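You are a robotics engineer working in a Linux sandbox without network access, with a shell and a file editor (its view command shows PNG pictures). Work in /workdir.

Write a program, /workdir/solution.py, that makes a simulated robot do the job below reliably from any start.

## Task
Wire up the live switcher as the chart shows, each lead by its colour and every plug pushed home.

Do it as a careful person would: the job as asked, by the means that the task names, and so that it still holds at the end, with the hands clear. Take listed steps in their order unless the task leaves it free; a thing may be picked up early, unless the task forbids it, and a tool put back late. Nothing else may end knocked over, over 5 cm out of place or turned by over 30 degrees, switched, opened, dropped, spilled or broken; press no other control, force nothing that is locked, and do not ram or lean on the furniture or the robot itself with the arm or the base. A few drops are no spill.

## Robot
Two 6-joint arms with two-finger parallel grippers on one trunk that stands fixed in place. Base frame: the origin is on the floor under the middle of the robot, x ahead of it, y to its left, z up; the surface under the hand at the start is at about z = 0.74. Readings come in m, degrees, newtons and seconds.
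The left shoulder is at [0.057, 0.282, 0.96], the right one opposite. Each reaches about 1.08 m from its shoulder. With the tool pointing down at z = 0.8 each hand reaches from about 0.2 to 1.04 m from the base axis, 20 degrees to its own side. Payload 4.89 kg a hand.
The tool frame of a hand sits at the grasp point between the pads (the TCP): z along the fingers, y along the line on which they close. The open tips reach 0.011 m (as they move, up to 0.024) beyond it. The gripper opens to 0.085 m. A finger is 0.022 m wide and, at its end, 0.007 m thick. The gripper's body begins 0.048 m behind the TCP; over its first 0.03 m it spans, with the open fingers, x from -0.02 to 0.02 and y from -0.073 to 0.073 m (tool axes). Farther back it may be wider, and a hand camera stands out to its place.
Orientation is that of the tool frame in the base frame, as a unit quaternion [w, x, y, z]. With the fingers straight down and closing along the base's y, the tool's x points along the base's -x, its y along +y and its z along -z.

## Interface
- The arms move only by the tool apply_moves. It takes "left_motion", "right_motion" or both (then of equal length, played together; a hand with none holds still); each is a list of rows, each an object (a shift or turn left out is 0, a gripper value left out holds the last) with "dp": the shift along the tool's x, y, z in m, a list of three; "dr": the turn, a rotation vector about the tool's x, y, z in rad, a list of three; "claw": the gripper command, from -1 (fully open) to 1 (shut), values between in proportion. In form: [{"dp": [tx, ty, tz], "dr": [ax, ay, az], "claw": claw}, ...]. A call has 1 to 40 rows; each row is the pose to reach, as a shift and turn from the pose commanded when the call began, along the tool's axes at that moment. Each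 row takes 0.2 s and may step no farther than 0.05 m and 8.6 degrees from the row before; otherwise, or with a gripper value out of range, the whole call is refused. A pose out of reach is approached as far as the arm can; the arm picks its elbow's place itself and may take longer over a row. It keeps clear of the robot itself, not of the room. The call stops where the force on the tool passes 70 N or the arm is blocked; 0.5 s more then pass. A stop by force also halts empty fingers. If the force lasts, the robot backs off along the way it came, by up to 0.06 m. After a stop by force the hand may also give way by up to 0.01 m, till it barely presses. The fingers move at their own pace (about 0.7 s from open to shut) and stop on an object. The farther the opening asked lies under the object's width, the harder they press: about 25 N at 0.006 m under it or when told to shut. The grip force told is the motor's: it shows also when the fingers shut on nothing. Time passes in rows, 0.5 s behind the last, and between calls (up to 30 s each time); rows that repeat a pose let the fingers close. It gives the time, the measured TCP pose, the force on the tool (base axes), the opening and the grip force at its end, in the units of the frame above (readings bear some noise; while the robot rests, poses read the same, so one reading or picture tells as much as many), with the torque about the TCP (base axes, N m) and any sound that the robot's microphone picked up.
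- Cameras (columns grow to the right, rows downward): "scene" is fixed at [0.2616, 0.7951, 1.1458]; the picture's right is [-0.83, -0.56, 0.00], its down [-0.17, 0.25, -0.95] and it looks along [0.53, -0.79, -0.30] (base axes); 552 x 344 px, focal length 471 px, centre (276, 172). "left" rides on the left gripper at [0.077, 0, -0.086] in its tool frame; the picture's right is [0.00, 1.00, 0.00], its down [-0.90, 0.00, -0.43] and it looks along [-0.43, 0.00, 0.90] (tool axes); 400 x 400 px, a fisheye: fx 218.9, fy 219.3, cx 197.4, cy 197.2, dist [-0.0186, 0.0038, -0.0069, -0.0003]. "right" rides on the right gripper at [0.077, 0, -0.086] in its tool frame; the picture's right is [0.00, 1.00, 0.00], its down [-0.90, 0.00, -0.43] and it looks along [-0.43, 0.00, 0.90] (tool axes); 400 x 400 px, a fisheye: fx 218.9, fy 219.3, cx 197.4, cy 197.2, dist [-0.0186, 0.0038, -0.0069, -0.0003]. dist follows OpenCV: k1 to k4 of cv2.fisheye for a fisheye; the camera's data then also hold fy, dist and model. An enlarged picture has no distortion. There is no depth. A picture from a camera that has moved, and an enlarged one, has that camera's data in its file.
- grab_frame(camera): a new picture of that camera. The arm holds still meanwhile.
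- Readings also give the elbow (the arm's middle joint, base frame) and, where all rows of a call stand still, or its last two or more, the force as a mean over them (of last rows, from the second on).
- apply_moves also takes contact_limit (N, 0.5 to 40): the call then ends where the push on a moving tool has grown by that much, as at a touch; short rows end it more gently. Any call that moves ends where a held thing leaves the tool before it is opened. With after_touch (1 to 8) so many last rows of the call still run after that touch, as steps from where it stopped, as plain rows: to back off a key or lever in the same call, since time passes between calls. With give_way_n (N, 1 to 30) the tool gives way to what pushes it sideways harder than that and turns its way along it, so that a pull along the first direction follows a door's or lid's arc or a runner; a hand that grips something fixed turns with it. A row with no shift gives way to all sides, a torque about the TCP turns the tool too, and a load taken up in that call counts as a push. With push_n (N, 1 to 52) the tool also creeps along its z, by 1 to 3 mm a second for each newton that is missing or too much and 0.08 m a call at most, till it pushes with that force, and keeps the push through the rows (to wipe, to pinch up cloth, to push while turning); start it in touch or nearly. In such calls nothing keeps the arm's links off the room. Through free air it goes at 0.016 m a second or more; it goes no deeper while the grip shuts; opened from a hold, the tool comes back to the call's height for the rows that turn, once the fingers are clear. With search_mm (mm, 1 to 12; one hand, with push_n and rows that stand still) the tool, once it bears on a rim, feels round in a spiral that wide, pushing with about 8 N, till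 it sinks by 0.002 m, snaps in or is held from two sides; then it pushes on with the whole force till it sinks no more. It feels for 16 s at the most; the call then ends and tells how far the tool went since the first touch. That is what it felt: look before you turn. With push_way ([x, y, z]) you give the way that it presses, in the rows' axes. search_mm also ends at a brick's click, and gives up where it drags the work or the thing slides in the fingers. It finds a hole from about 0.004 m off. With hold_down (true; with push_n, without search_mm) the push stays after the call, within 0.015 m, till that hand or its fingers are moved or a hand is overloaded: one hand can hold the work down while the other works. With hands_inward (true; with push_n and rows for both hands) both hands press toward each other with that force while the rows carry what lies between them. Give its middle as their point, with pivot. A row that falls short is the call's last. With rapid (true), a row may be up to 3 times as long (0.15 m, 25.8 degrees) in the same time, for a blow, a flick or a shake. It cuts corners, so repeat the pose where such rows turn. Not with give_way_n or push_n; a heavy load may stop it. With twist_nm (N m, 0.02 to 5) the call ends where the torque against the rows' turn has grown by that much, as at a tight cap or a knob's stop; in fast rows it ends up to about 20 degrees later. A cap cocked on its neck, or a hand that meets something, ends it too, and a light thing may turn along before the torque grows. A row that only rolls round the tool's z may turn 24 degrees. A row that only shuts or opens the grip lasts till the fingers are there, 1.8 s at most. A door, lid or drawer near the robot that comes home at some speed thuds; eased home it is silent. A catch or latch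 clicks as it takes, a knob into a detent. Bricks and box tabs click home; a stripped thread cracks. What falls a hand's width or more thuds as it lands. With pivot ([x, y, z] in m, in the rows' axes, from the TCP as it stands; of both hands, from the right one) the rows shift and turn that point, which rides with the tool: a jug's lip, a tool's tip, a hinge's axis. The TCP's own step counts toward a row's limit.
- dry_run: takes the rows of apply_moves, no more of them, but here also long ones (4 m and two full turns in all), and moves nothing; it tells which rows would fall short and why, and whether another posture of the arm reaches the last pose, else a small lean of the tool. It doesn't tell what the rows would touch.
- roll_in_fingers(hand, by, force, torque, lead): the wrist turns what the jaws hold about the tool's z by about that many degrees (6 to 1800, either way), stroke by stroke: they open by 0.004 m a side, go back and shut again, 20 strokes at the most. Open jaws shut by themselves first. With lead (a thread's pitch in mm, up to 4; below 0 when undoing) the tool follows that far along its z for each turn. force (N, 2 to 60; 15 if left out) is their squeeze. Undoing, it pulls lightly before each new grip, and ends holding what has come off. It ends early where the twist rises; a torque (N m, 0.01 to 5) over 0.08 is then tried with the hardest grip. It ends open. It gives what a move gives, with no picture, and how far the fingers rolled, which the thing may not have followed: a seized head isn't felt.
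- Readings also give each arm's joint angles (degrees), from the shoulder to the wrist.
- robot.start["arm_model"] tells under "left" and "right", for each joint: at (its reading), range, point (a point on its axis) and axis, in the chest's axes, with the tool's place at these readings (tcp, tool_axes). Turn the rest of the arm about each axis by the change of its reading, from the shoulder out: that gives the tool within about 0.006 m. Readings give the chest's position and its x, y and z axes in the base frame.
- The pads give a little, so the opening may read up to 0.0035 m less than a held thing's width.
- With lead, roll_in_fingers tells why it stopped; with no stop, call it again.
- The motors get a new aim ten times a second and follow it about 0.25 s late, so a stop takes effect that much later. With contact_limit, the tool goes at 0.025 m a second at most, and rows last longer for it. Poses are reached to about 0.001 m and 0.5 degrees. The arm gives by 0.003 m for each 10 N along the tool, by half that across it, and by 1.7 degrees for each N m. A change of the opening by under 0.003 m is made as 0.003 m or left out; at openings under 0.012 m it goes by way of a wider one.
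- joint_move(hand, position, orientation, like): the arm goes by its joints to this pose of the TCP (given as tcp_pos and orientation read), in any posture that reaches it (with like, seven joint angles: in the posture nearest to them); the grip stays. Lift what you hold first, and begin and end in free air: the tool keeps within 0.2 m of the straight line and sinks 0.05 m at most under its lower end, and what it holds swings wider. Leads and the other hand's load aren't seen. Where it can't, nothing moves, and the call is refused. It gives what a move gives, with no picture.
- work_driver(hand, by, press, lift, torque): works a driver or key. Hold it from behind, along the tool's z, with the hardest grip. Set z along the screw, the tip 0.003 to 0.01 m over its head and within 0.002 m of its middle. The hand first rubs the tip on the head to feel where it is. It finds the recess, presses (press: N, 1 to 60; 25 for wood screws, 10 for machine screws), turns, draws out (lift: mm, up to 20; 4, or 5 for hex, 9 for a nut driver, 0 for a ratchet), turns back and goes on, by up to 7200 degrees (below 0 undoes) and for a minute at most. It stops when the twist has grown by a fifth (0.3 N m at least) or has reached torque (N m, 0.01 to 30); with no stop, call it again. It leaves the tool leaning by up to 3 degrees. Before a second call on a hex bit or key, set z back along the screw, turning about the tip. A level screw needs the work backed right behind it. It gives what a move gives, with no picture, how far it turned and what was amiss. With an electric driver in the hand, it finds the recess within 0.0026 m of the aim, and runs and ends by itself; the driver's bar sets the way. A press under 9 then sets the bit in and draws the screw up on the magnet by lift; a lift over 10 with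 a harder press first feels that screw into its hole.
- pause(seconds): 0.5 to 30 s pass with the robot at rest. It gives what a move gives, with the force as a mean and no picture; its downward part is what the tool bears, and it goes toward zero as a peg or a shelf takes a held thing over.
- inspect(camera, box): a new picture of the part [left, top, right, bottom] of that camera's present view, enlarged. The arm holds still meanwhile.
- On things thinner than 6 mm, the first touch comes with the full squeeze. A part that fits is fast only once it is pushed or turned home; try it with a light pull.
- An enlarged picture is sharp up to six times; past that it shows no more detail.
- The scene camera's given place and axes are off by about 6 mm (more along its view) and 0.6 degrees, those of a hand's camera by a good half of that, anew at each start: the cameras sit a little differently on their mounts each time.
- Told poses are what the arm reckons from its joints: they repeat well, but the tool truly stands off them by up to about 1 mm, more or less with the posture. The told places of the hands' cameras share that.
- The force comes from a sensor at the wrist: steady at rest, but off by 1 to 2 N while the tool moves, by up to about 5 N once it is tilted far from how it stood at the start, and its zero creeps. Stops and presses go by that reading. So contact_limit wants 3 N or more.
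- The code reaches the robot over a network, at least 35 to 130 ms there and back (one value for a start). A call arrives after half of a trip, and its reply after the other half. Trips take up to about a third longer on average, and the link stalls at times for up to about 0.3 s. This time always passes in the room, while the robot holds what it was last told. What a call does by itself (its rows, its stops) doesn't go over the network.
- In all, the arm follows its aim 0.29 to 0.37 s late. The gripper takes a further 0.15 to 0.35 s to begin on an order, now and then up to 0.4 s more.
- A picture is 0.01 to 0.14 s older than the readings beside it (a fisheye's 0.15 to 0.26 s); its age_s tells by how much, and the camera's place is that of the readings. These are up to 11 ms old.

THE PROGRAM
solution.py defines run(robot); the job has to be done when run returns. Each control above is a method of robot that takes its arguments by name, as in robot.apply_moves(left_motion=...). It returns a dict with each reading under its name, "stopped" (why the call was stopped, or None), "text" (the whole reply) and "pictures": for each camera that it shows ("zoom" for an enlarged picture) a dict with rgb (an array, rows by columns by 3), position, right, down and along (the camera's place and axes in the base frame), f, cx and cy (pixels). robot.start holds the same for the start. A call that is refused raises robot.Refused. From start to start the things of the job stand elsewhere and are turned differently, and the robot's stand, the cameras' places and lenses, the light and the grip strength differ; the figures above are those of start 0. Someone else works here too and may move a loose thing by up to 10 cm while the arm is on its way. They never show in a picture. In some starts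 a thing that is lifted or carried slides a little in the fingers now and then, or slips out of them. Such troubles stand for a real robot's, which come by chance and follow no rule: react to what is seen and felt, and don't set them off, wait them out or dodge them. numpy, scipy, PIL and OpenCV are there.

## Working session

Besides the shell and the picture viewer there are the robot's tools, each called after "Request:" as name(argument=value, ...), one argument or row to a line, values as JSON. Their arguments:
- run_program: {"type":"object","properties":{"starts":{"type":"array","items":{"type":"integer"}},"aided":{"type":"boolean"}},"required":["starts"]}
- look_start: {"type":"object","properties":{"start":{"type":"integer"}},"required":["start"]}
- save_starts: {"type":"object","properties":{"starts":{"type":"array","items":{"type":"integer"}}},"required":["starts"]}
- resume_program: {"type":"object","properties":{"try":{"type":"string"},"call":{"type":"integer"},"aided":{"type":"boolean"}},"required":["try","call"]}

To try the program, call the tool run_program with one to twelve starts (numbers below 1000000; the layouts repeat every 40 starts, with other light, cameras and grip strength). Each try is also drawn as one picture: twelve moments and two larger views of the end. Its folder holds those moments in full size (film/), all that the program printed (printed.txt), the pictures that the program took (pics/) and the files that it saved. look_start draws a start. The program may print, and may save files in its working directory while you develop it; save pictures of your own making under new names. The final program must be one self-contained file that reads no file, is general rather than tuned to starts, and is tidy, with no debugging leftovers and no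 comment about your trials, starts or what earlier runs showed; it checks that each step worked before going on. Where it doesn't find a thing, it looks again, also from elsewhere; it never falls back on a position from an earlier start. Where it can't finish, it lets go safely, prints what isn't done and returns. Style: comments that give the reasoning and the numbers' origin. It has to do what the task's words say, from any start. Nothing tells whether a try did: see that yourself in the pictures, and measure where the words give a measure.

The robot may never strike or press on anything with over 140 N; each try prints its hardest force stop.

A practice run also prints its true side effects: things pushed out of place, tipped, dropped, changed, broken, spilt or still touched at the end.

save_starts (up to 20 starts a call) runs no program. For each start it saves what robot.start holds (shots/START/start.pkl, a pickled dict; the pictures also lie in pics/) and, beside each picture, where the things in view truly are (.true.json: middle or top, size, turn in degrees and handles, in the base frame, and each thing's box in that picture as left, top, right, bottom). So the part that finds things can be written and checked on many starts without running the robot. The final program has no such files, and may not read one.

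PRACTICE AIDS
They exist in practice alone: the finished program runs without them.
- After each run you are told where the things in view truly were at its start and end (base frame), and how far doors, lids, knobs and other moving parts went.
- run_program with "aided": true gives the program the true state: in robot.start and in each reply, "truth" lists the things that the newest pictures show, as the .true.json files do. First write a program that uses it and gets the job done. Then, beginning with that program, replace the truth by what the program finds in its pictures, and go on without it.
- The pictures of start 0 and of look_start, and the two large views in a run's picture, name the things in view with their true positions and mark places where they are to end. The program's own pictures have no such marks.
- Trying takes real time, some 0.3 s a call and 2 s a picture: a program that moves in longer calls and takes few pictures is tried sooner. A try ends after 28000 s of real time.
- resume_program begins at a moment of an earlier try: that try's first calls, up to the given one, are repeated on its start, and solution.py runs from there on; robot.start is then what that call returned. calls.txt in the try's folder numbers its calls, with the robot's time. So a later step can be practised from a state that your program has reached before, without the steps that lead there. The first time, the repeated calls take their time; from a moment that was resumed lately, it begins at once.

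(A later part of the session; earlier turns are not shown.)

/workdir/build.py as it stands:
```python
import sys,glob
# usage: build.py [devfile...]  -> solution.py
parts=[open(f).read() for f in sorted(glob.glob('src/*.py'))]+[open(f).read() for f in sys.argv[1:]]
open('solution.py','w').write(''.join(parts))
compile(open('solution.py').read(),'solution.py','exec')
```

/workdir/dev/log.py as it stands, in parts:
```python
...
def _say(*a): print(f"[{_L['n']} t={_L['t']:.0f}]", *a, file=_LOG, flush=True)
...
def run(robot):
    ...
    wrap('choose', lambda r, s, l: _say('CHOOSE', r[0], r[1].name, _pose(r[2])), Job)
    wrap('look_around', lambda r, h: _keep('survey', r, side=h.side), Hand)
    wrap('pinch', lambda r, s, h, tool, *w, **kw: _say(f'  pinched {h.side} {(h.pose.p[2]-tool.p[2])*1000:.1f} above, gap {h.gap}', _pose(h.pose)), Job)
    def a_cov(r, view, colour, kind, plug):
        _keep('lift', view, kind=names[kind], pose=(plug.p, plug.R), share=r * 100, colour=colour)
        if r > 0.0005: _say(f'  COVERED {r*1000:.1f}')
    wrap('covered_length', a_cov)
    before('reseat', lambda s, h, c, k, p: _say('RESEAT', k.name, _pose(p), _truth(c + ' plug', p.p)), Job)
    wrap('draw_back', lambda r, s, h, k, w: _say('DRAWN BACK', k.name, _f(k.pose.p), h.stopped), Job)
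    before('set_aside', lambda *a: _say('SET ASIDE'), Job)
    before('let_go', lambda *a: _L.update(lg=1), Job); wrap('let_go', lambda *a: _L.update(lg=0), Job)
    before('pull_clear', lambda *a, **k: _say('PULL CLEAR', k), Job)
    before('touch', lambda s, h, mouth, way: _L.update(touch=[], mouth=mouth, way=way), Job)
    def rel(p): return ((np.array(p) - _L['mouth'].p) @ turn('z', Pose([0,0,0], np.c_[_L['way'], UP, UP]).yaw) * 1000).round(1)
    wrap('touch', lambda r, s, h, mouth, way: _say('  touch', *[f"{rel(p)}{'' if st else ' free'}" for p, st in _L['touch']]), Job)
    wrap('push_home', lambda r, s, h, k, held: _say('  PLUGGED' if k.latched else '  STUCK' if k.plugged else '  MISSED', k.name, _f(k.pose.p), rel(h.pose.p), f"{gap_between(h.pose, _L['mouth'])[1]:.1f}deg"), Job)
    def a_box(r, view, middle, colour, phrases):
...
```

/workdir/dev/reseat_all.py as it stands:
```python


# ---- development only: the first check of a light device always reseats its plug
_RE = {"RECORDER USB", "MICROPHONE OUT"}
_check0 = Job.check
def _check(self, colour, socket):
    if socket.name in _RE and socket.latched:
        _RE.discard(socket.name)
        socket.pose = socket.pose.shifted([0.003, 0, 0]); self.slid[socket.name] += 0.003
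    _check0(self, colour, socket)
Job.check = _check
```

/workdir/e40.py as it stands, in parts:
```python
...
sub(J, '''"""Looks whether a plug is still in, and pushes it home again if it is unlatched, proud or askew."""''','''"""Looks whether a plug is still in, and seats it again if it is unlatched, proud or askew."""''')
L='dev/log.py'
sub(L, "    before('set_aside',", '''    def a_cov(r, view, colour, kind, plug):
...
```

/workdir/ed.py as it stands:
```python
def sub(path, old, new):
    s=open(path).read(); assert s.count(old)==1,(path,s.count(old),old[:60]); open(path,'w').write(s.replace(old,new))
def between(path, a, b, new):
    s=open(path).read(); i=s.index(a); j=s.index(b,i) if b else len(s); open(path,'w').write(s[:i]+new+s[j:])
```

Request:
run_program(
  starts=[20039,39,79,119,159,26,14,54],
  aided=true,
)

```text
start 20039: the program crashed; ended at 587 s after 325 calls; force stops 0; side effects: sw orange lead b is still touched; picture: runs/045_start20039/film.png
truly, at the start (base frame, m): yellow lead middle [0.671, 0.304, 0.743]; yellow plug middle [0.737, 0.506, 0.746], turned -85.0 degrees; yellow plug middle [0.792, 0.124, 0.746], turned -80.0 degrees; green lead middle [0.658, 0.299, 0.747]; green plug middle [0.748, 0.384, 0.747], turned -104.0 degrees; green plug middle [0.725, 0.2, 0.747], turned -87.0 degrees; blue lead middle [0.601, -0.118, 0.742]; blue plug middle [0.737, 0.052, 0.746], turned -102.0 degrees; blue plug middle [0.656, -0.33, 0.746], turned -102.0 degrees; orange lead middle [0.68, -0.182, 0.743]; orange plug middle [0.733, -0.07, 0.745], turned -83.0 degrees; orange plug middle [0.758, -0.279, 0.745], turned -83.0 degrees; desk microphone middle [0.906, 0.279, 0.872], turned -84.0 degrees; remote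 camera middle [0.92, 0.415, 0.817], turned -90.0 degrees
truly, at the end (base frame, m): yellow lead middle [0.723, 0.237, 0.757]; yellow plug middle [0.835, 0.414, 0.78], turned -90.0 degrees; yellow plug middle [0.834, 0.058, 0.78], turned -90.0 degrees; green lead middle [0.746, 0.221, 0.767]; green plug middle [0.842, 0.272, 0.78], turned -85.0 degrees; green plug middle [0.845, 0.184, 0.78], turned -90.0 degrees; blue lead middle [0.707, -0.125, 0.756]; blue plug middle [0.834, 0.016, 0.78], turned -90.0 degrees; blue plug middle [0.834, -0.271, 0.779], turned -90.0 degrees; orange lead middle [0.737, -0.059, 0.766]; orange plug middle [0.834, -0.025, 0.78], turned -91.0 degrees; orange plug middle [0.81, -0.116, 0.779], turned -92.0 degrees; recorder middle [0.896, -0.12, 0.775], turned -93.0 degrees; remote camera middle [0.921, 0.415, 0.817], turned -90.0 degrees; monitor middle [0.92, -0.27, 0.842], turned -90.0 degrees; desk microphone middle [0.917, 0.279, 0.872], turned -85.0 degrees
Traceback (most recent call last):
  File "solution.py", line 1452, in run
    try: _run(R())
         ~~~~^^^^^
  File "solution.py", line 1356, in run
    job.work()
    ~~~~~~~~^^
  File "solution.py", line 1341, in work
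    self.wire_up()
    ~~~~~~~~~~~~^^
  File "solution.py", line 1326, in wire_up
    self.check(colour, socket)
    ~~~~~~~~~~^^^^^^^^^^^^^^^^
  File "solution.py", line 1464, in _check
    _check0(self, colour, socket)
    ~~~~~~~^^^^^^^^^^^^^^^^^^^^^^
  File "solution.py", line 1283, in check
    self.reseat(hand, colour, socket, plug)
    ~~~~~~~~~~~^^^^^^^^^^^^^^^^^^^^^^^^^^^^
  File "solution.py", line 1406, in w
    def w(*a, **k): fn(*a, **k); return f(*a, **k)
                                        ~^^^^^^^^^
  File "solution.py", line 1296, in reseat
    self.push_home(hand, socket, held)
    ~~~~~~~~~~~~~~^^^^^^^^^^^^^^^^^^^^
  File "solution.py", line 1402, in w
    r = f(*a, **k); after(r, *a, **k); return r
  File "solution.py", line 1205, in push_home
    self.draw_back(hand, socket, way, self.slid[socket.name] - 0.038)
    ~~~~~~~~~~~~~~^^^^^^^^^^^^^^^^^^^^^^^^^^^^^^^^^^^^^^^^^^^^^^^^^^^
  File "solution.py", line 1402, in w
    r = f(*a, **k); after(r, *a, **k); return r
                    ~~~~~^^^^^^^^^^^^
TypeError: run.<locals>.<lambda>() takes 5 positional arguments but 6 were given

start 39: the program crashed; ended at 579 s after 322 calls; force stops 0; side effects: sw orange lead b is still touched; picture: runs/045_start39/film.png
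truly, at the start (base frame, m): yellow lead middle [0.671, 0.304, 0.743]; yellow plug middle [0.737, 0.506, 0.746], turned -85.0 degrees; yellow plug middle [0.792, 0.124, 0.746], turned -80.0 degrees; green lead middle [0.658, 0.299, 0.747]; green plug middle [0.748, 0.384, 0.747], turned -104.0 degrees; green plug middle [0.725, 0.2, 0.747], turned -87.0 degrees; blue lead middle [0.601, -0.118, 0.742]; blue plug middle [0.737, 0.052, 0.746], turned -102.0 degrees; blue plug middle [0.656, -0.33, 0.746], turned -102.0 degrees; orange lead middle [0.68, -0.182, 0.743]; orange plug middle [0.733, -0.07, 0.745], turned -83.0 degrees; orange plug middle [0.758, -0.279, 0.745], turned -83.0 degrees; recorder middle [0.867, -0.119, 0.775], turned -92.0 degrees; monitor middle [0.919, -0.27, 0.842], turned -90.0 degrees; desk microphone middle [0.906, 0.279, 0.872], turned -84.0 degrees; remote camera middle [0.92, 0.415, 0.817], turned -90.0 degrees
truly, at the end (base frame, m): yellow lead middle [0.724, 0.236, 0.757]; yellow plug middle [0.835, 0.415, 0.78], turned -90.0 degrees; yellow plug middle [0.834, 0.058, 0.78], turned -90.0 degrees; green lead middle [0.746, 0.222, 0.769]; green plug middle [0.842, 0.273, 0.78], turned -85.0 degrees; green plug middle [0.845, 0.184, 0.78], turned -90.0 degrees; blue lead middle [0.707, -0.125, 0.757]; blue plug middle [0.834, 0.016, 0.78], turned -90.0 degrees; blue plug middle [0.834, -0.27, 0.779], turned -90.0 degrees; orange lead middle [0.74, -0.061, 0.768]; orange plug middle [0.834, -0.025, 0.78], turned -91.0 degrees; orange plug middle [0.817, -0.116, 0.78], turned -92.0 degrees; recorder middle [0.903, -0.12, 0.775], turned -92.0 degrees; remote camera middle [0.921, 0.415, 0.817], turned -90.0 degrees; monitor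 middle [0.92, -0.27, 0.842], turned -90.0 degrees; desk microphone middle [0.917, 0.28, 0.872], turned -85.0 degrees
Traceback (most recent call last):
  File "solution.py", line 1452, in run
    try: _run(R())
         ~~~~^^^^^
  File "solution.py", line 1356, in run
    job.work()
    ~~~~~~~~^^
  File "solution.py", line 1341, in work
    self.wire_up()
    ~~~~~~~~~~~~^^
  File "solution.py", line 1326, in wire_up
    self.check(colour, socket)
    ~~~~~~~~~~^^^^^^^^^^^^^^^^
  File "solution.py", line 1464, in _check
    _check0(self, colour, socket)
    ~~~~~~~^^^^^^^^^^^^^^^^^^^^^^
  File "solution.py", line 1283, in check
    self.reseat(hand, colour, socket, plug)
    ~~~~~~~~~~~^^^^^^^^^^^^^^^^^^^^^^^^^^^^
  File "solution.py", line 1406, in w
    def w(*a, **k): fn(*a, **k); return f(*a, **k)
                                        ~^^^^^^^^^
  File "solution.py", line 1296, in reseat
    self.push_home(hand, socket, held)
    ~~~~~~~~~~~~~~^^^^^^^^^^^^^^^^^^^^
  File "solution.py", line 1402, in w
    r = f(*a, **k); after(r, *a, **k); return r
  File "solution.py", line 1205, in push_home
    self.draw_back(hand, socket, way, self.slid[socket.name] - 0.038)
    ~~~~~~~~~~~~~~^^^^^^^^^^^^^^^^^^^^^^^^^^^^^^^^^^^^^^^^^^^^^^^^^^^
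  File "solution.py", line 1402, in w
    r = f(*a, **k); after(r, *a, **k); return r
                    ~~~~~^^^^^^^^^^^^
TypeError: run.<locals>.<lambda>() takes 5 positional arguments but 6 were given

start 79: the program crashed; ended at 567 s after 338 calls; force stops 0; side effects: sw orange lead b is still touched; picture: runs/045_start79/film.png
truly, at the start (base frame, m): yellow lead middle [0.671, 0.304, 0.743]; yellow plug middle [0.737, 0.506, 0.746], turned -85.0 degrees; yellow plug middle [0.792, 0.124, 0.746], turned -80.0 degrees; green lead middle [0.658, 0.299, 0.747]; green plug middle [0.748, 0.384, 0.747], turned -104.0 degrees; green plug middle [0.725, 0.2, 0.747], turned -87.0 degrees; blue lead middle [0.601, -0.118, 0.742]; blue plug middle [0.737, 0.052, 0.746], turned -102.0 degrees; blue plug middle [0.656, -0.33, 0.746], turned -102.0 degrees; orange lead middle [0.68, -0.182, 0.743]; orange plug middle [0.733, -0.07, 0.745], turned -83.0 degrees; orange plug middle [0.758, -0.279, 0.745], turned -83.0 degrees; recorder middle [0.867, -0.119, 0.775], turned -92.0 degrees; monitor middle [0.919, -0.27, 0.842], turned -90.0 degrees; switcher middle [0.92, 0.08, 0.78], turned -90.0 degrees
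truly, at the end (base frame, m): yellow lead middle [0.724, 0.237, 0.757]; yellow plug middle [0.835, 0.414, 0.78], turned -90.0 degrees; yellow plug middle [0.834, 0.058, 0.78], turned -90.0 degrees; green lead middle [0.746, 0.221, 0.768]; green plug middle [0.842, 0.272, 0.78], turned -85.0 degrees; green plug middle [0.845, 0.184, 0.78], turned -90.0 degrees; blue lead middle [0.707, -0.125, 0.758]; blue plug middle [0.834, 0.016, 0.78], turned -90.0 degrees; blue plug middle [0.834, -0.27, 0.78], turned -90.0 degrees; orange lead middle [0.738, -0.06, 0.768]; orange plug middle [0.834, -0.024, 0.78], turned -93.0 degrees; orange plug middle [0.811, -0.118, 0.78], turned -92.0 degrees; recorder middle [0.897, -0.121, 0.775], turned -92.0 degrees; remote camera middle [0.921, 0.415, 0.817], turned -90.0 degrees; monitor middle [0.92, -0.27, 0.842], turned -90.0 degrees; desk microphone middle [0.917, 0.279, 0.872], turned -84.0 degrees
Traceback (most recent call last):
  File "solution.py", line 1452, in run
    try: _run(R())
         ~~~~^^^^^
  File "solution.py", line 1356, in run
    job.work()
    ~~~~~~~~^^
  File "solution.py", line 1341, in work
    self.wire_up()
    ~~~~~~~~~~~~^^
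  File "solution.py", line 1326, in wire_up
    self.check(colour, socket)
    ~~~~~~~~~~^^^^^^^^^^^^^^^^
  File "solution.py", line 1464, in _check
    _check0(self, colour, socket)
    ~~~~~~~^^^^^^^^^^^^^^^^^^^^^^
  File "solution.py", line 1283, in check
    self.reseat(hand, colour, socket, plug)
    ~~~~~~~~~~~^^^^^^^^^^^^^^^^^^^^^^^^^^^^
  File "solution.py", line 1406, in w
    def w(*a, **k): fn(*a, **k); return f(*a, **k)
                                        ~^^^^^^^^^
  File "solution.py", line 1296, in reseat
    self.push_home(hand, socket, held)
    ~~~~~~~~~~~~~~^^^^^^^^^^^^^^^^^^^^
  File "solution.py", line 1402, in w
    r = f(*a, **k); after(r, *a, **k); return r
  File "solution.py", line 1205, in push_home
    self.draw_back(hand, socket, way, self.slid[socket.name] - 0.038)
    ~~~~~~~~~~~~~~^^^^^^^^^^^^^^^^^^^^^^^^^^^^^^^^^^^^^^^^^^^^^^^^^^^
  File "solution.py", line 1402, in w
    r = f(*a, **k); after(r, *a, **k); return r
                    ~~~~~^^^^^^^^^^^^
TypeError: run.<locals>.<lambda>() takes 5 positional arguments but 6 were given

start 119: the program crashed; ended at 601 s after 327 calls; force stops 0; side effects: sw orange lead b is still touched; picture: runs/045_start119/film.png
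truly, at the start (base frame, m): yellow lead middle [0.671, 0.304, 0.743]; yellow plug middle [0.737, 0.506, 0.746], turned -85.0 degrees; yellow plug middle [0.792, 0.124, 0.746], turned -80.0 degrees; green lead middle [0.658, 0.299, 0.747]; green plug middle [0.748, 0.384, 0.747], turned -104.0 degrees; green plug middle [0.725, 0.2, 0.747], turned -87.0 degrees; blue lead middle [0.601, -0.118, 0.742]; blue plug middle [0.737, 0.052, 0.746], turned -102.0 degrees; blue plug middle [0.656, -0.33, 0.746], turned -102.0 degrees; orange lead middle [0.68, -0.182, 0.743]; orange plug middle [0.733, -0.07, 0.745], turned -83.0 degrees; orange plug middle [0.758, -0.279, 0.745], turned -83.0 degrees; desk microphone middle [0.906, 0.279, 0.872], turned -84.0 degrees; remote camera middle [0.92, 0.415, 0.817], turned -90.0 degrees; recorder middle [0.867, -0.119, 0.775], turned -92.0 degrees; switcher middle [0.92, 0.08, 0.78], turned -90.0 degrees
truly, at the end (base frame, m): yellow lead middle [0.723, 0.236, 0.757]; yellow plug middle [0.834, 0.414, 0.78], turned -90.0 degrees; yellow plug middle [0.834, 0.059, 0.78], turned -90.0 degrees; green lead middle [0.746, 0.223, 0.77]; green plug middle [0.842, 0.274, 0.78], turned -85.0 degrees; green plug middle [0.845, 0.185, 0.78], turned -89.0 degrees; blue lead middle [0.707, -0.125, 0.758]; blue plug middle [0.834, 0.017, 0.78], turned -90.0 degrees; blue plug middle [0.834, -0.27, 0.78], turned -90.0 degrees; orange lead middle [0.735, -0.058, 0.766]; orange plug middle [0.834, -0.025, 0.78], turned -91.0 degrees; orange plug middle [0.804, -0.116, 0.779], turned -92.0 degrees; recorder middle [0.89, -0.119, 0.776], turned -92.0 degrees; remote camera middle [0.92, 0.415, 0.817], turned -90.0 degrees; desk microphone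 middle [0.917, 0.28, 0.872], turned -85.0 degrees; monitor middle [0.92, -0.27, 0.842], turned -90.0 degrees
Traceback (most recent call last):
  File "solution.py", line 1452, in run
    try: _run(R())
         ~~~~^^^^^
  File "solution.py", line 1356, in run
    job.work()
    ~~~~~~~~^^
  File "solution.py", line 1341, in work
    self.wire_up()
    ~~~~~~~~~~~~^^
  File "solution.py", line 1326, in wire_up
    self.check(colour, socket)
    ~~~~~~~~~~^^^^^^^^^^^^^^^^
  File "solution.py", line 1464, in _check
    _check0(self, colour, socket)
    ~~~~~~~^^^^^^^^^^^^^^^^^^^^^^
  File "solution.py", line 1283, in check
    self.reseat(hand, colour, socket, plug)
    ~~~~~~~~~~~^^^^^^^^^^^^^^^^^^^^^^^^^^^^
  File "solution.py", line 1406, in w
    def w(*a, **k): fn(*a, **k); return f(*a, **k)
                                        ~^^^^^^^^^
  File "solution.py", line 1296, in reseat
    self.push_home(hand, socket, held)
    ~~~~~~~~~~~~~~^^^^^^^^^^^^^^^^^^^^
  File "solution.py", line 1402, in w
    r = f(*a, **k); after(r, *a, **k); return r
  File "solution.py", line 1205, in push_home
    self.draw_back(hand, socket, way, self.slid[socket.name] - 0.038)
    ~~~~~~~~~~~~~~^^^^^^^^^^^^^^^^^^^^^^^^^^^^^^^^^^^^^^^^^^^^^^^^^^^
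  File "solution.py", line 1402, in w
    r = f(*a, **k); after(r, *a, **k); return r
                    ~~~~~^^^^^^^^^^^^
TypeError: run.<locals>.<lambda>() takes 5 positional arguments but 6 were given

start 159: the program crashed; ended at 595 s after 350 calls; force stops 0; side effects: sw orange lead b is still touched; picture: runs/045_start159/film.png
truly, at the start (base frame, m): yellow lead middle [0.671, 0.304, 0.743]; yellow plug middle [0.737, 0.506, 0.746], turned -85.0 degrees; yellow plug middle [0.792, 0.124, 0.746], turned -80.0 degrees; green lead middle [0.658, 0.299, 0.747]; green plug middle [0.748, 0.384, 0.747], turned -104.0 degrees; green plug middle [0.725, 0.2, 0.747], turned -87.0 degrees; blue lead middle [0.601, -0.118, 0.742]; blue plug middle [0.737, 0.052, 0.746], turned -102.0 degrees; blue plug middle [0.656, -0.33, 0.746], turned -102.0 degrees; orange lead middle [0.68, -0.182, 0.743]; orange plug middle [0.733, -0.07, 0.745], turned -83.0 degrees; orange plug middle [0.758, -0.279, 0.745], turned -83.0 degrees; recorder middle [0.867, -0.119, 0.775], turned -92.0 degrees
truly, at the end (base frame, m): yellow lead middle [0.723, 0.237, 0.757]; yellow plug middle [0.834, 0.415, 0.78], turned -90.0 degrees; yellow plug middle [0.834, 0.058, 0.78], turned -90.0 degrees; green lead middle [0.744, 0.22, 0.77]; green plug middle [0.838, 0.272, 0.78], turned -85.0 degrees; green plug middle [0.845, 0.184, 0.78], turned -90.0 degrees; blue lead middle [0.707, -0.125, 0.758]; blue plug middle [0.834, 0.016, 0.78], turned -90.0 degrees; blue plug middle [0.833, -0.27, 0.78], turned -90.0 degrees; orange lead middle [0.739, -0.061, 0.767]; orange plug middle [0.834, -0.025, 0.78], turned -91.0 degrees; orange plug middle [0.815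, -0.117, 0.78], turned -92.0 degrees; recorder middle [0.901, -0.12, 0.775], turned -92.0 degrees; remote camera middle [0.92, 0.415, 0.817], turned -90.0 degrees; monitor middle [0.919, -0.27, 0.842], turned -90.0 degrees; desk microphone middle [0.913, 0.279, 0.872], turned -85.0 degrees
Traceback (most recent call last):
  File "solution.py", line 1452, in run
    try: _run(R())
         ~~~~^^^^^
  File "solution.py", line 1356, in run
    job.work()
    ~~~~~~~~^^
  File "solution.py", line 1341, in work
    self.wire_up()
    ~~~~~~~~~~~~^^
  File "solution.py", line 1326, in wire_up
    self.check(colour, socket)
    ~~~~~~~~~~^^^^^^^^^^^^^^^^
  File "solution.py", line 1464, in _check
    _check0(self, colour, socket)
    ~~~~~~~^^^^^^^^^^^^^^^^^^^^^^
  File "solution.py", line 1283, in check
    self.reseat(hand, colour, socket, plug)
    ~~~~~~~~~~~^^^^^^^^^^^^^^^^^^^^^^^^^^^^
  File "solution.py", line 1406, in w
    def w(*a, **k): fn(*a, **k); return f(*a, **k)
                                        ~^^^^^^^^^
  File "solution.py", line 1296, in reseat
    self.push_home(hand, socket, held)
    ~~~~~~~~~~~~~~^^^^^^^^^^^^^^^^^^^^
  File "solution.py", line 1402, in w
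    r = f(*a, **k); after(r, *a, **k); return r
  File "solution.py", line 1205, in push_home
    self.draw_back(hand, socket, way, self.slid[socket.name] - 0.038)
    ~~~~~~~~~~~~~~^^^^^^^^^^^^^^^^^^^^^^^^^^^^^^^^^^^^^^^^^^^^^^^^^^^
  File "solution.py", line 1402, in w
    r = f(*a, **k); after(r, *a, **k); return r
                    ~~~~~^^^^^^^^^^^^
TypeError: run.<locals>.<lambda>() takes 5 positional arguments but 6 were given

start 26: the program ran to its end; ended at 590 s after 340 calls; force stops 0; side effects: none; picture: runs/045_start26/film.png
truly, at the start (base frame, m): yellow lead middle [0.663, 0.228, 0.743]; yellow plug middle [0.72, 0.439, 0.746], turned -78.0 degrees; yellow plug middle [0.799, 0.057, 0.746], turned -78.0 degrees; green lead middle [0.69, 0.237, 0.743]; green plug middle [0.78, 0.331, 0.747], turned -98.0 degrees; green plug middle [0.752, 0.123, 0.747], turned -98.0 degrees; blue lead middle [0.651, -0.269, 0.743]; blue plug middle [0.742, -0.071, 0.746], turned -88.0 degrees; blue plug middle [0.754, -0.461, 0.746], turned -88.0 degrees; orange lead middle [0.725, -0.246, 0.743]; orange plug middle [0.786, -0.139, 0.745], turned -87.0 degrees; orange plug middle [0.796, -0.348, 0.745], turned -87.0 degrees; monitor middle [0.919, -0.37, 0.842], turned -90.0 degrees; recorder middle [0.882, -0.221, 0.775], turned -87.0 degrees; remote camera middle [0.918, 0.31, 0.817], turned -90.0 degrees
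truly, at the end (base frame, m): yellow lead middle [0.721, 0.134, 0.757]; yellow plug middle [0.832, 0.31, 0.78], turned -90.0 degrees; yellow plug middle [0.834, -0.042, 0.78], turned -90.0 degrees; green lead middle [0.747, 0.131, 0.77]; green plug middle [0.845, 0.18, 0.78], turned -90.0 degrees; green plug middle [0.845, 0.084, 0.78], turned -90.0 degrees; blue lead middle [0.707, -0.225, 0.758]; blue plug middle [0.834, -0.083, 0.78], turned -90.0 degrees; blue plug middle [0.834, -0.37, 0.78], turned -90.0 degrees; orange lead middle [0.748, -0.171, 0.768]; orange plug middle [0.834, -0.125, 0.78], turned -91.0 degrees; orange plug middle [0.832, -0.221, 0.78], turned -86.0 degrees; remote camera middle [0.918, 0.31, 0.817], turned -90.0 degrees; desk microphone middle [0.921, 0.179, 0.872], turned -90.0 degrees; recorder middle [0.919, -0.218, 0.775], turned -88.0 degrees; monitor middle [0.92, -0.37, 0.842], turned -90.0 degrees
done: every plug is home

start 14: the program crashed; ended at 616 s after 343 calls; force stops 0; side effects: sw green lead a is still touched; picture: runs/045_start14/film.png
truly, at the start (base frame, m): yellow lead middle [0.718, 0.156, 0.743]; yellow plug middle [0.849, 0.33, 0.746], turned -100.0 degrees; yellow plug middle [0.78, -0.054, 0.746], turned -100.0 degrees; green lead middle [0.743, 0.099, 0.743]; green plug middle [0.798, 0.217, 0.747], turned -79.0 degrees; green plug middle [0.837, 0.01, 0.747], turned -79.0 degrees; blue lead middle [0.696, -0.308, 0.743]; blue plug middle [0.779, -0.106, 0.746], turned -86.0 degrees; blue plug middle [0.808, -0.495, 0.746], turned -86.0 degrees; orange lead middle [0.75, -0.287, 0.743]; orange plug middle [0.808, -0.178, 0.745], turned -86.0 degrees; orange plug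 middle [0.823, -0.388, 0.745], turned -86.0 degrees; monitor middle [0.956, -0.431, 0.842], turned -91.0 degrees; recorder middle [0.967, -0.273, 0.775], turned -89.0 degrees
truly, at the end (base frame, m): yellow lead middle [0.773, 0.087, 0.757]; yellow plug middle [0.884, 0.264, 0.78], turned -90.0 degrees; yellow plug middle [0.884, -0.091, 0.78], turned -90.0 degrees; green lead middle [0.788, 0.069, 0.768]; green plug middle [0.874, 0.124, 0.78], turned -86.0 degrees; green plug middle [0.895, 0.035, 0.78], turned -90.0 degrees; blue lead middle [0.752, -0.276, 0.758]; blue plug middle [0.884, -0.133, 0.78], turned -90.0 degrees; blue plug middle [0.872, -0.429, 0.78], turned -91.0 degrees; orange lead middle [0.798, -0.222, 0.766]; orange plug middle [0.884, -0.175, 0.78], turned -91.0 degrees; orange plug middle [0.883, -0.274, 0.779], turned -89.0 degrees; desk microphone middle [0.95, 0.129, 0.872], turned -86.0 degrees; remote camera middle [0.97, 0.265, 0.817], turned -90.0 degrees; switcher middle [0.97, -0.07, 0.78], turned -90.0 degrees; wiring chart middle [1.203, -0.063, 0.873], turned -92.0 degrees
Traceback (most recent call last):
  File "solution.py", line 1452, in run
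    try: _run(R())
         ~~~~^^^^^
  File "solution.py", line 1356, in run
    job.work()
    ~~~~~~~~^^
  File "solution.py", line 1341, in work
    self.wire_up()
    ~~~~~~~~~~~~^^
  File "solution.py", line 1326, in wire_up
    self.check(colour, socket)
    ~~~~~~~~~~^^^^^^^^^^^^^^^^
  File "solution.py", line 1464, in _check
    _check0(self, colour, socket)
    ~~~~~~~^^^^^^^^^^^^^^^^^^^^^^
  File "solution.py", line 1283, in check
    self.reseat(hand, colour, socket, plug)
    ~~~~~~~~~~~^^^^^^^^^^^^^^^^^^^^^^^^^^^^
  File "solution.py", line 1406, in w
    def w(*a, **k): fn(*a, **k); return f(*a, **k)
                                        ~^^^^^^^^^
  File "solution.py", line 1296, in reseat
    self.push_home(hand, socket, held)
    ~~~~~~~~~~~~~~^^^^^^^^^^^^^^^^^^^^
  File "solution.py", line 1402, in w
    r = f(*a, **k); after(r, *a, **k); return r
  File "solution.py", line 1205, in push_home
    self.draw_back(hand, socket, way, self.slid[socket.name] - 0.038)
    ~~~~~~~~~~~~~~^^^^^^^^^^^^^^^^^^^^^^^^^^^^^^^^^^^^^^^^^^^^^^^^^^^
  File "solution.py", line 1402, in w
    r = f(*a, **k); after(r, *a, **k); return r
                    ~~~~~^^^^^^^^^^^^
TypeError: run.<locals>.<lambda>() takes 5 positional arguments but 6 were given

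start 54: the program crashed; ended at 638 s after 354 calls; force stops 0; side effects: sw green lead a is still touched; picture: runs/045_start54/film.png
truly, at the start (base frame, m): yellow lead middle [0.718, 0.156, 0.743]; yellow plug middle [0.849, 0.33, 0.746], turned -100.0 degrees; yellow plug middle [0.78, -0.054, 0.746], turned -100.0 degrees; green lead middle [0.743, 0.099, 0.743]; green plug middle [0.798, 0.217, 0.747], turned -79.0 degrees; green plug middle [0.837, 0.01, 0.747], turned -79.0 degrees; blue lead middle [0.696, -0.308, 0.743]; blue plug middle [0.779, -0.106, 0.746], turned -86.0 degrees; blue plug middle [0.808, -0.495, 0.746], turned -86.0 degrees; orange lead middle [0.75, -0.287, 0.743]; orange plug middle [0.808, -0.178, 0.745], turned -86.0 degrees; orange plug middle [0.823, -0.388, 0.745], turned -86.0 degrees; monitor middle [0.956, -0.431, 0.842], turned -91.0 degrees; recorder middle [0.967, -0.273, 0.775], turned -89.0 degrees; desk microphone middle [0.926, 0.127, 0.872], turned -86.0 degrees
truly, at the end (base frame, m): yellow lead middle [0.774, 0.087, 0.757]; yellow plug middle [0.884, 0.265, 0.78], turned -91.0 degrees; yellow plug middle [0.884, -0.091, 0.78], turned -90.0 degrees; green lead middle [0.791, 0.07, 0.769]; green plug middle [0.882, 0.124, 0.78], turned -86.0 degrees; green plug middle [0.895, 0.034, 0.78], turned -90.0 degrees; blue lead middle [0.753, -0.275, 0.757]; blue plug middle [0.884, -0.132, 0.779], turned -92.0 degrees; blue plug middle [0.871, -0.429, 0.78], turned -91.0 degrees; orange lead middle [0.798, -0.222, 0.768]; orange plug middle [0.884, -0.175, 0.78], turned -91.0 degrees; orange plug middle [0.884, -0.273, 0.78], turned -89.0 degrees; desk microphone middle [0.957, 0.129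, 0.872], turned -86.0 degrees; remote camera middle [0.97, 0.265, 0.817], turned -90.0 degrees; switcher middle [0.97, -0.07, 0.78], turned -90.0 degrees; wiring chart middle [1.203, -0.063, 0.873], turned -92.0 degrees
Traceback (most recent call last):
  File "solution.py", line 1452, in run
    try: _run(R())
         ~~~~^^^^^
  File "solution.py", line 1356, in run
    job.work()
    ~~~~~~~~^^
  File "solution.py", line 1341, in work
    self.wire_up()
    ~~~~~~~~~~~~^^
  File "solution.py", line 1326, in wire_up
    self.check(colour, socket)
    ~~~~~~~~~~^^^^^^^^^^^^^^^^
  File "solution.py", line 1464, in _check
    _check0(self, colour, socket)
    ~~~~~~~^^^^^^^^^^^^^^^^^^^^^^
  File "solution.py", line 1283, in check
    self.reseat(hand, colour, socket, plug)
    ~~~~~~~~~~~^^^^^^^^^^^^^^^^^^^^^^^^^^^^
  File "solution.py", line 1406, in w
    def w(*a, **k): fn(*a, **k); return f(*a, **k)
                                        ~^^^^^^^^^
  File "solution.py", line 1296, in reseat
    self.push_home(hand, socket, held)
    ~~~~~~~~~~~~~~^^^^^^^^^^^^^^^^^^^^
  File "solution.py", line 1402, in w
    r = f(*a, **k); after(r, *a, **k); return r
  File "solution.py", line 1205, in push_home
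    self.draw_back(hand, socket, way, self.slid[socket.name] - 0.038)
    ~~~~~~~~~~~~~~^^^^^^^^^^^^^^^^^^^^^^^^^^^^^^^^^^^^^^^^^^^^^^^^^^^
  File "solution.py", line 1402, in w
    r = f(*a, **k); after(r, *a, **k); return r
                    ~~~~~^^^^^^^^^^^^
TypeError: run.<locals>.<lambda>() takes 5 positional arguments but 6 were given
```

```bash
cd /workdir && python3 - <<'E'
from ed import sub
sub('dev/log.py',"lambda r, s, h, k, w: _say('DRAWN BACK', k.name,","lambda r, s, h, k, w, by: _say('DRAWN BACK', k.name, f'{by:.4f}',")
E
python3 build.py dev/log.py dev/reseat_all.py
```

```text
(no output)
```

Request:
run_program(
  starts=[20039,39,79,119,159,14],
  aided=true,
)

```text
start 20039: the program ran to its end; ended at 630 s after 344 calls; force stops 0; side effects: none; picture: runs/046_start20039/film.png
truly, at the start (base frame, m): yellow lead middle [0.671, 0.304, 0.743]; yellow plug middle [0.737, 0.506, 0.746], turned -85.0 degrees; yellow plug middle [0.792, 0.124, 0.746], turned -80.0 degrees; green lead middle [0.658, 0.299, 0.747]; green plug middle [0.748, 0.384, 0.747], turned -104.0 degrees; green plug middle [0.725, 0.2, 0.747], turned -87.0 degrees; blue lead middle [0.601, -0.118, 0.742]; blue plug middle [0.737, 0.052, 0.746], turned -102.0 degrees; blue plug middle [0.656, -0.33, 0.746], turned -102.0 degrees; orange lead middle [0.68, -0.182, 0.743]; orange plug middle [0.733, -0.07, 0.745], turned -83.0 degrees; orange plug middle [0.758, -0.279, 0.745], turned -83.0 degrees; desk microphone middle [0.906, 0.279, 0.872], turned -84.0 degrees; remote camera middle [0.92, 0.415, 0.817], turned -90.0 degrees
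truly, at the end (base frame, m): yellow lead middle [0.724, 0.237, 0.757]; yellow plug middle [0.835, 0.414, 0.78], turned -90.0 degrees; yellow plug middle [0.834, 0.058, 0.78], turned -90.0 degrees; green lead middle [0.746, 0.224, 0.769]; green plug middle [0.842, 0.275, 0.78], turned -86.0 degrees; green plug middle [0.845, 0.184, 0.78], turned -90.0 degrees; blue lead middle [0.707, -0.125, 0.758]; blue plug middle [0.834, 0.017, 0.78], turned -90.0 degrees; blue plug middle [0.834, -0.27, 0.78], turned -90.0 degrees; orange lead middle [0.727, -0.054, 0.769]; orange plug middle [0.834, -0.025, 0.78], turned -91.0 degrees; orange plug middle [0.788, -0.116, 0.78], turned -92.0 degrees; recorder middle [0.873, -0.119, 0.775], turned -92.0 degrees; desk microphone middle [0.917, 0.28, 0.872], turned -86.0 degrees; remote camera middle [0.921, 0.415, 0.817], turned -90.0 degrees; monitor middle [0.92, -0.27, 0.842], turned -90.0 degrees
done: every plug is home

start 39: the program ran to its end; ended at 662 s after 357 calls; force stops 0; side effects: none; picture: runs/046_start39/film.png
truly, at the start (base frame, m): yellow lead middle [0.671, 0.304, 0.743]; yellow plug middle [0.737, 0.506, 0.746], turned -85.0 degrees; yellow plug middle [0.792, 0.124, 0.746], turned -80.0 degrees; green lead middle [0.658, 0.299, 0.747]; green plug middle [0.748, 0.384, 0.747], turned -104.0 degrees; green plug middle [0.725, 0.2, 0.747], turned -87.0 degrees; blue lead middle [0.601, -0.118, 0.742]; blue plug middle [0.737, 0.052, 0.746], turned -102.0 degrees; blue plug middle [0.656, -0.33, 0.746], turned -102.0 degrees; orange lead middle [0.68, -0.182, 0.743]; orange plug middle [0.733, -0.07, 0.745], turned -83.0 degrees; orange plug middle [0.758, -0.279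, 0.745], turned -83.0 degrees; recorder middle [0.867, -0.119, 0.775], turned -92.0 degrees; monitor middle [0.919, -0.27, 0.842], turned -90.0 degrees; desk microphone middle [0.906, 0.279, 0.872], turned -84.0 degrees; remote camera middle [0.92, 0.415, 0.817], turned -90.0 degrees
truly, at the end (base frame, m): yellow lead middle [0.724, 0.236, 0.757]; yellow plug middle [0.835, 0.414, 0.78], turned -90.0 degrees; yellow plug middle [0.834, 0.058, 0.78], turned -90.0 degrees; green lead middle [0.746, 0.224, 0.77]; green plug middle [0.842, 0.275, 0.78], turned -86.0 degrees; green plug middle [0.845, 0.184, 0.78], turned -90.0 degrees; blue lead middle [0.707, -0.125, 0.758]; blue plug middle [0.834, 0.016, 0.78], turned -90.0 degrees; blue plug middle [0.834, -0.27, 0.78], turned -90.0 degrees; orange lead middle [0.739, -0.065, 0.768]; orange plug middle [0.834, -0.025, 0.78], turned -91.0 degrees; orange plug middle [0.813, -0.119, 0.78], turned -86.0 degrees; recorder middle [0.9, -0.12, 0.775], turned -92.0 degrees; desk microphone middle [0.918, 0.281, 0.872], turned -86.0 degrees; remote camera middle [0.921, 0.415, 0.817], turned -90.0 degrees; monitor middle [0.92, -0.27, 0.842], turned -90.0 degrees
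done: every plug is home

start 79: the program ran to its end; ended at 684 s after 383 calls; force stops 0; side effects: none; picture: runs/046_start79/film.png
truly, at the start (base frame, m): yellow lead middle [0.671, 0.304, 0.743]; yellow plug middle [0.737, 0.506, 0.746], turned -85.0 degrees; yellow plug middle [0.792, 0.124, 0.746], turned -80.0 degrees; green lead middle [0.658, 0.299, 0.747]; green plug middle [0.748, 0.384, 0.747], turned -104.0 degrees; green plug middle [0.725, 0.2, 0.747], turned -87.0 degrees; blue lead middle [0.601, -0.118, 0.742]; blue plug middle [0.737, 0.052, 0.746], turned -102.0 degrees; blue plug middle [0.656, -0.33, 0.746], turned -102.0 degrees; orange lead middle [0.68, -0.182, 0.743]; orange plug middle [0.733, -0.07, 0.745], turned -83.0 degrees; orange plug middle [0.758, -0.279, 0.745], turned -83.0 degrees; recorder middle [0.867, -0.119, 0.775], turned -92.0 degrees; monitor middle [0.919, -0.27, 0.842], turned -90.0 degrees; switcher middle [0.92, 0.08, 0.78], turned -90.0 degrees
truly, at the end (base frame, m): yellow lead middle [0.724, 0.236, 0.757]; yellow plug middle [0.835, 0.414, 0.78], turned -90.0 degrees; yellow plug middle [0.834, 0.058, 0.78], turned -90.0 degrees; green lead middle [0.746, 0.224, 0.767]; green plug middle [0.842, 0.274, 0.78], turned -86.0 degrees; green plug middle [0.845, 0.185, 0.78], turned -90.0 degrees; blue lead middle [0.707, -0.125, 0.758]; blue plug middle [0.834, 0.016, 0.78], turned -90.0 degrees; blue plug middle [0.834, -0.271, 0.78], turned -90.0 degrees; orange lead middle [0.738, -0.067, 0.768]; orange plug middle [0.834, -0.025, 0.78], turned -91.0 degrees; orange plug middle [0.811, -0.121, 0.78], turned -84.0 degrees; recorder middle [0.898, -0.12, 0.775], turned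 -91.0 degrees; desk microphone middle [0.918, 0.28, 0.872], turned -86.0 degrees; remote camera middle [0.921, 0.415, 0.817], turned -90.0 degrees; monitor middle [0.92, -0.27, 0.842], turned -90.0 degrees
done: every plug is home

start 119: the program ran to its end; ended at 700 s after 358 calls; force stops 0; side effects: none; picture: runs/046_start119/film.png
truly, at the start (base frame, m): yellow lead middle [0.671, 0.304, 0.743]; yellow plug middle [0.737, 0.506, 0.746], turned -85.0 degrees; yellow plug middle [0.792, 0.124, 0.746], turned -80.0 degrees; green lead middle [0.658, 0.299, 0.747]; green plug middle [0.748, 0.384, 0.747], turned -104.0 degrees; green plug middle [0.725, 0.2, 0.747], turned -87.0 degrees; blue lead middle [0.601, -0.118, 0.742]; blue plug middle [0.737, 0.052, 0.746], turned -102.0 degrees; blue plug middle [0.656, -0.33, 0.746], turned -102.0 degrees; orange lead middle [0.68, -0.182, 0.743]; orange plug middle [0.733, -0.07, 0.745], turned -83.0 degrees; orange plug middle [0.758, -0.279, 0.745], turned -83.0 degrees; desk microphone middle [0.906, 0.279, 0.872], turned -84.0 degrees; remote camera middle [0.92, 0.415, 0.817], turned -90.0 degrees; recorder middle [0.867, -0.119, 0.775], turned -92.0 degrees; switcher middle [0.92, 0.08, 0.78], turned -90.0 degrees
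truly, at the end (base frame, m): yellow lead middle [0.723, 0.236, 0.758]; yellow plug middle [0.834, 0.415, 0.78], turned -90.0 degrees; yellow plug middle [0.834, 0.058, 0.78], turned -90.0 degrees; green lead middle [0.745, 0.222, 0.767]; green plug middle [0.841, 0.273, 0.78], turned -85.0 degrees; green plug middle [0.844, 0.184, 0.78], turned -90.0 degrees; blue lead middle [0.707, -0.125, 0.758]; blue plug middle [0.834, 0.016, 0.78], turned -90.0 degrees; blue plug middle [0.834, -0.27, 0.78], turned -90.0 degrees; orange lead middle [0.735, -0.061, 0.767]; orange plug middle [0.834, -0.025, 0.78], turned -91.0 degrees; orange plug middle [0.804, -0.117, 0.779], turned -87.0 degrees; recorder middle [0.891, -0.119, 0.775], turned -92.0 degrees; desk microphone middle [0.916, 0.28, 0.872], turned -85.0 degrees; remote camera middle [0.92, 0.415, 0.817], turned -90.0 degrees; monitor middle [0.92, -0.27, 0.842], turned -90.0 degrees
done: every plug is home

start 159: the program ran to its end; ended at 632 s after 358 calls; force stops 0; side effects: none; picture: runs/046_start159/film.png
truly, at the start (base frame, m): yellow lead middle [0.671, 0.304, 0.743]; yellow plug middle [0.737, 0.506, 0.746], turned -85.0 degrees; yellow plug middle [0.792, 0.124, 0.746], turned -80.0 degrees; green lead middle [0.658, 0.299, 0.747]; green plug middle [0.748, 0.384, 0.747], turned -104.0 degrees; green plug middle [0.725, 0.2, 0.747], turned -87.0 degrees; blue lead middle [0.601, -0.118, 0.742]; blue plug middle [0.737, 0.052, 0.746], turned -102.0 degrees; blue plug middle [0.656, -0.33, 0.746], turned -102.0 degrees; orange lead middle [0.68, -0.182, 0.743]; orange plug middle [0.733, -0.07, 0.745], turned -83.0 degrees; orange plug middle [0.758, -0.279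, 0.745], turned -83.0 degrees; recorder middle [0.867, -0.119, 0.775], turned -92.0 degrees
truly, at the end (base frame, m): yellow lead middle [0.724, 0.237, 0.758]; yellow plug middle [0.835, 0.414, 0.78], turned -90.0 degrees; yellow plug middle [0.834, 0.059, 0.78], turned -90.0 degrees; green lead middle [0.744, 0.22, 0.769]; green plug middle [0.838, 0.272, 0.78], turned -85.0 degrees; green plug middle [0.845, 0.185, 0.78], turned -90.0 degrees; blue lead middle [0.707, -0.125, 0.758]; blue plug middle [0.834, 0.017, 0.78], turned -90.0 degrees; blue plug middle [0.834, -0.27, 0.78], turned -90.0 degrees; orange lead middle [0.737, -0.061, 0.767]; orange plug middle [0.834, -0.025, 0.78], turned -91.0 degrees; orange plug middle [0.81, -0.118, 0.78], turned -90.0 degrees; recorder middle [0.896, -0.121, 0.775], turned -92.0 degrees; desk microphone middle [0.913, 0.279, 0.872], turned -85.0 degrees; remote camera middle [0.921, 0.415, 0.817], turned -90.0 degrees; monitor middle [0.92, -0.27, 0.842], turned -90.0 degrees
done: every plug is home

start 14: the program ran to its end; ended at 642 s after 354 calls; force stops 0; side effects: none; picture: runs/046_start14/film.png
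truly, at the start (base frame, m): yellow lead middle [0.718, 0.156, 0.743]; yellow plug middle [0.849, 0.33, 0.746], turned -100.0 degrees; yellow plug middle [0.78, -0.054, 0.746], turned -100.0 degrees; green lead middle [0.743, 0.099, 0.743]; green plug middle [0.798, 0.217, 0.747], turned -79.0 degrees; green plug middle [0.837, 0.01, 0.747], turned -79.0 degrees; blue lead middle [0.696, -0.308, 0.743]; blue plug middle [0.779, -0.106, 0.746], turned -86.0 degrees; blue plug middle [0.808, -0.495, 0.746], turned -86.0 degrees; orange lead middle [0.75, -0.287, 0.743]; orange plug middle [0.808, -0.178, 0.745], turned -86.0 degrees; orange plug middle [0.823, -0.388, 0.745], turned -86.0 degrees; monitor middle [0.956, -0.431, 0.842], turned -91.0 degrees; recorder middle [0.967, -0.273, 0.775], turned -89.0 degrees
truly, at the end (base frame, m): yellow lead middle [0.773, 0.087, 0.757]; yellow plug middle [0.884, 0.264, 0.78], turned -90.0 degrees; yellow plug middle [0.884, -0.091, 0.78], turned -90.0 degrees; green lead middle [0.788, 0.068, 0.77]; green plug middle [0.875, 0.123, 0.78], turned -86.0 degrees; green plug middle [0.895, 0.035, 0.78], turned -89.0 degrees; blue lead middle [0.752, -0.276, 0.758]; blue plug middle [0.884, -0.133, 0.78], turned -90.0 degrees; blue plug middle [0.871, -0.429, 0.78], turned -91.0 degrees; orange lead middle [0.797, -0.222, 0.765]; orange plug middle [0.884, -0.175, 0.78], turned -91.0 degrees; orange plug middle [0.881, -0.275, 0.779], turned -88.0 degrees; desk microphone middle [0.951, 0.128, 0.872], turned -86.0 degrees; monitor middle [0.957, -0.431, 0.842], turned -91.0 degrees; recorder middle [0.967, -0.273, 0.775], turned -89.0 degrees; remote camera middle [0.97, 0.265, 0.817], turned -90.0 degrees
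done: every plug is home
```

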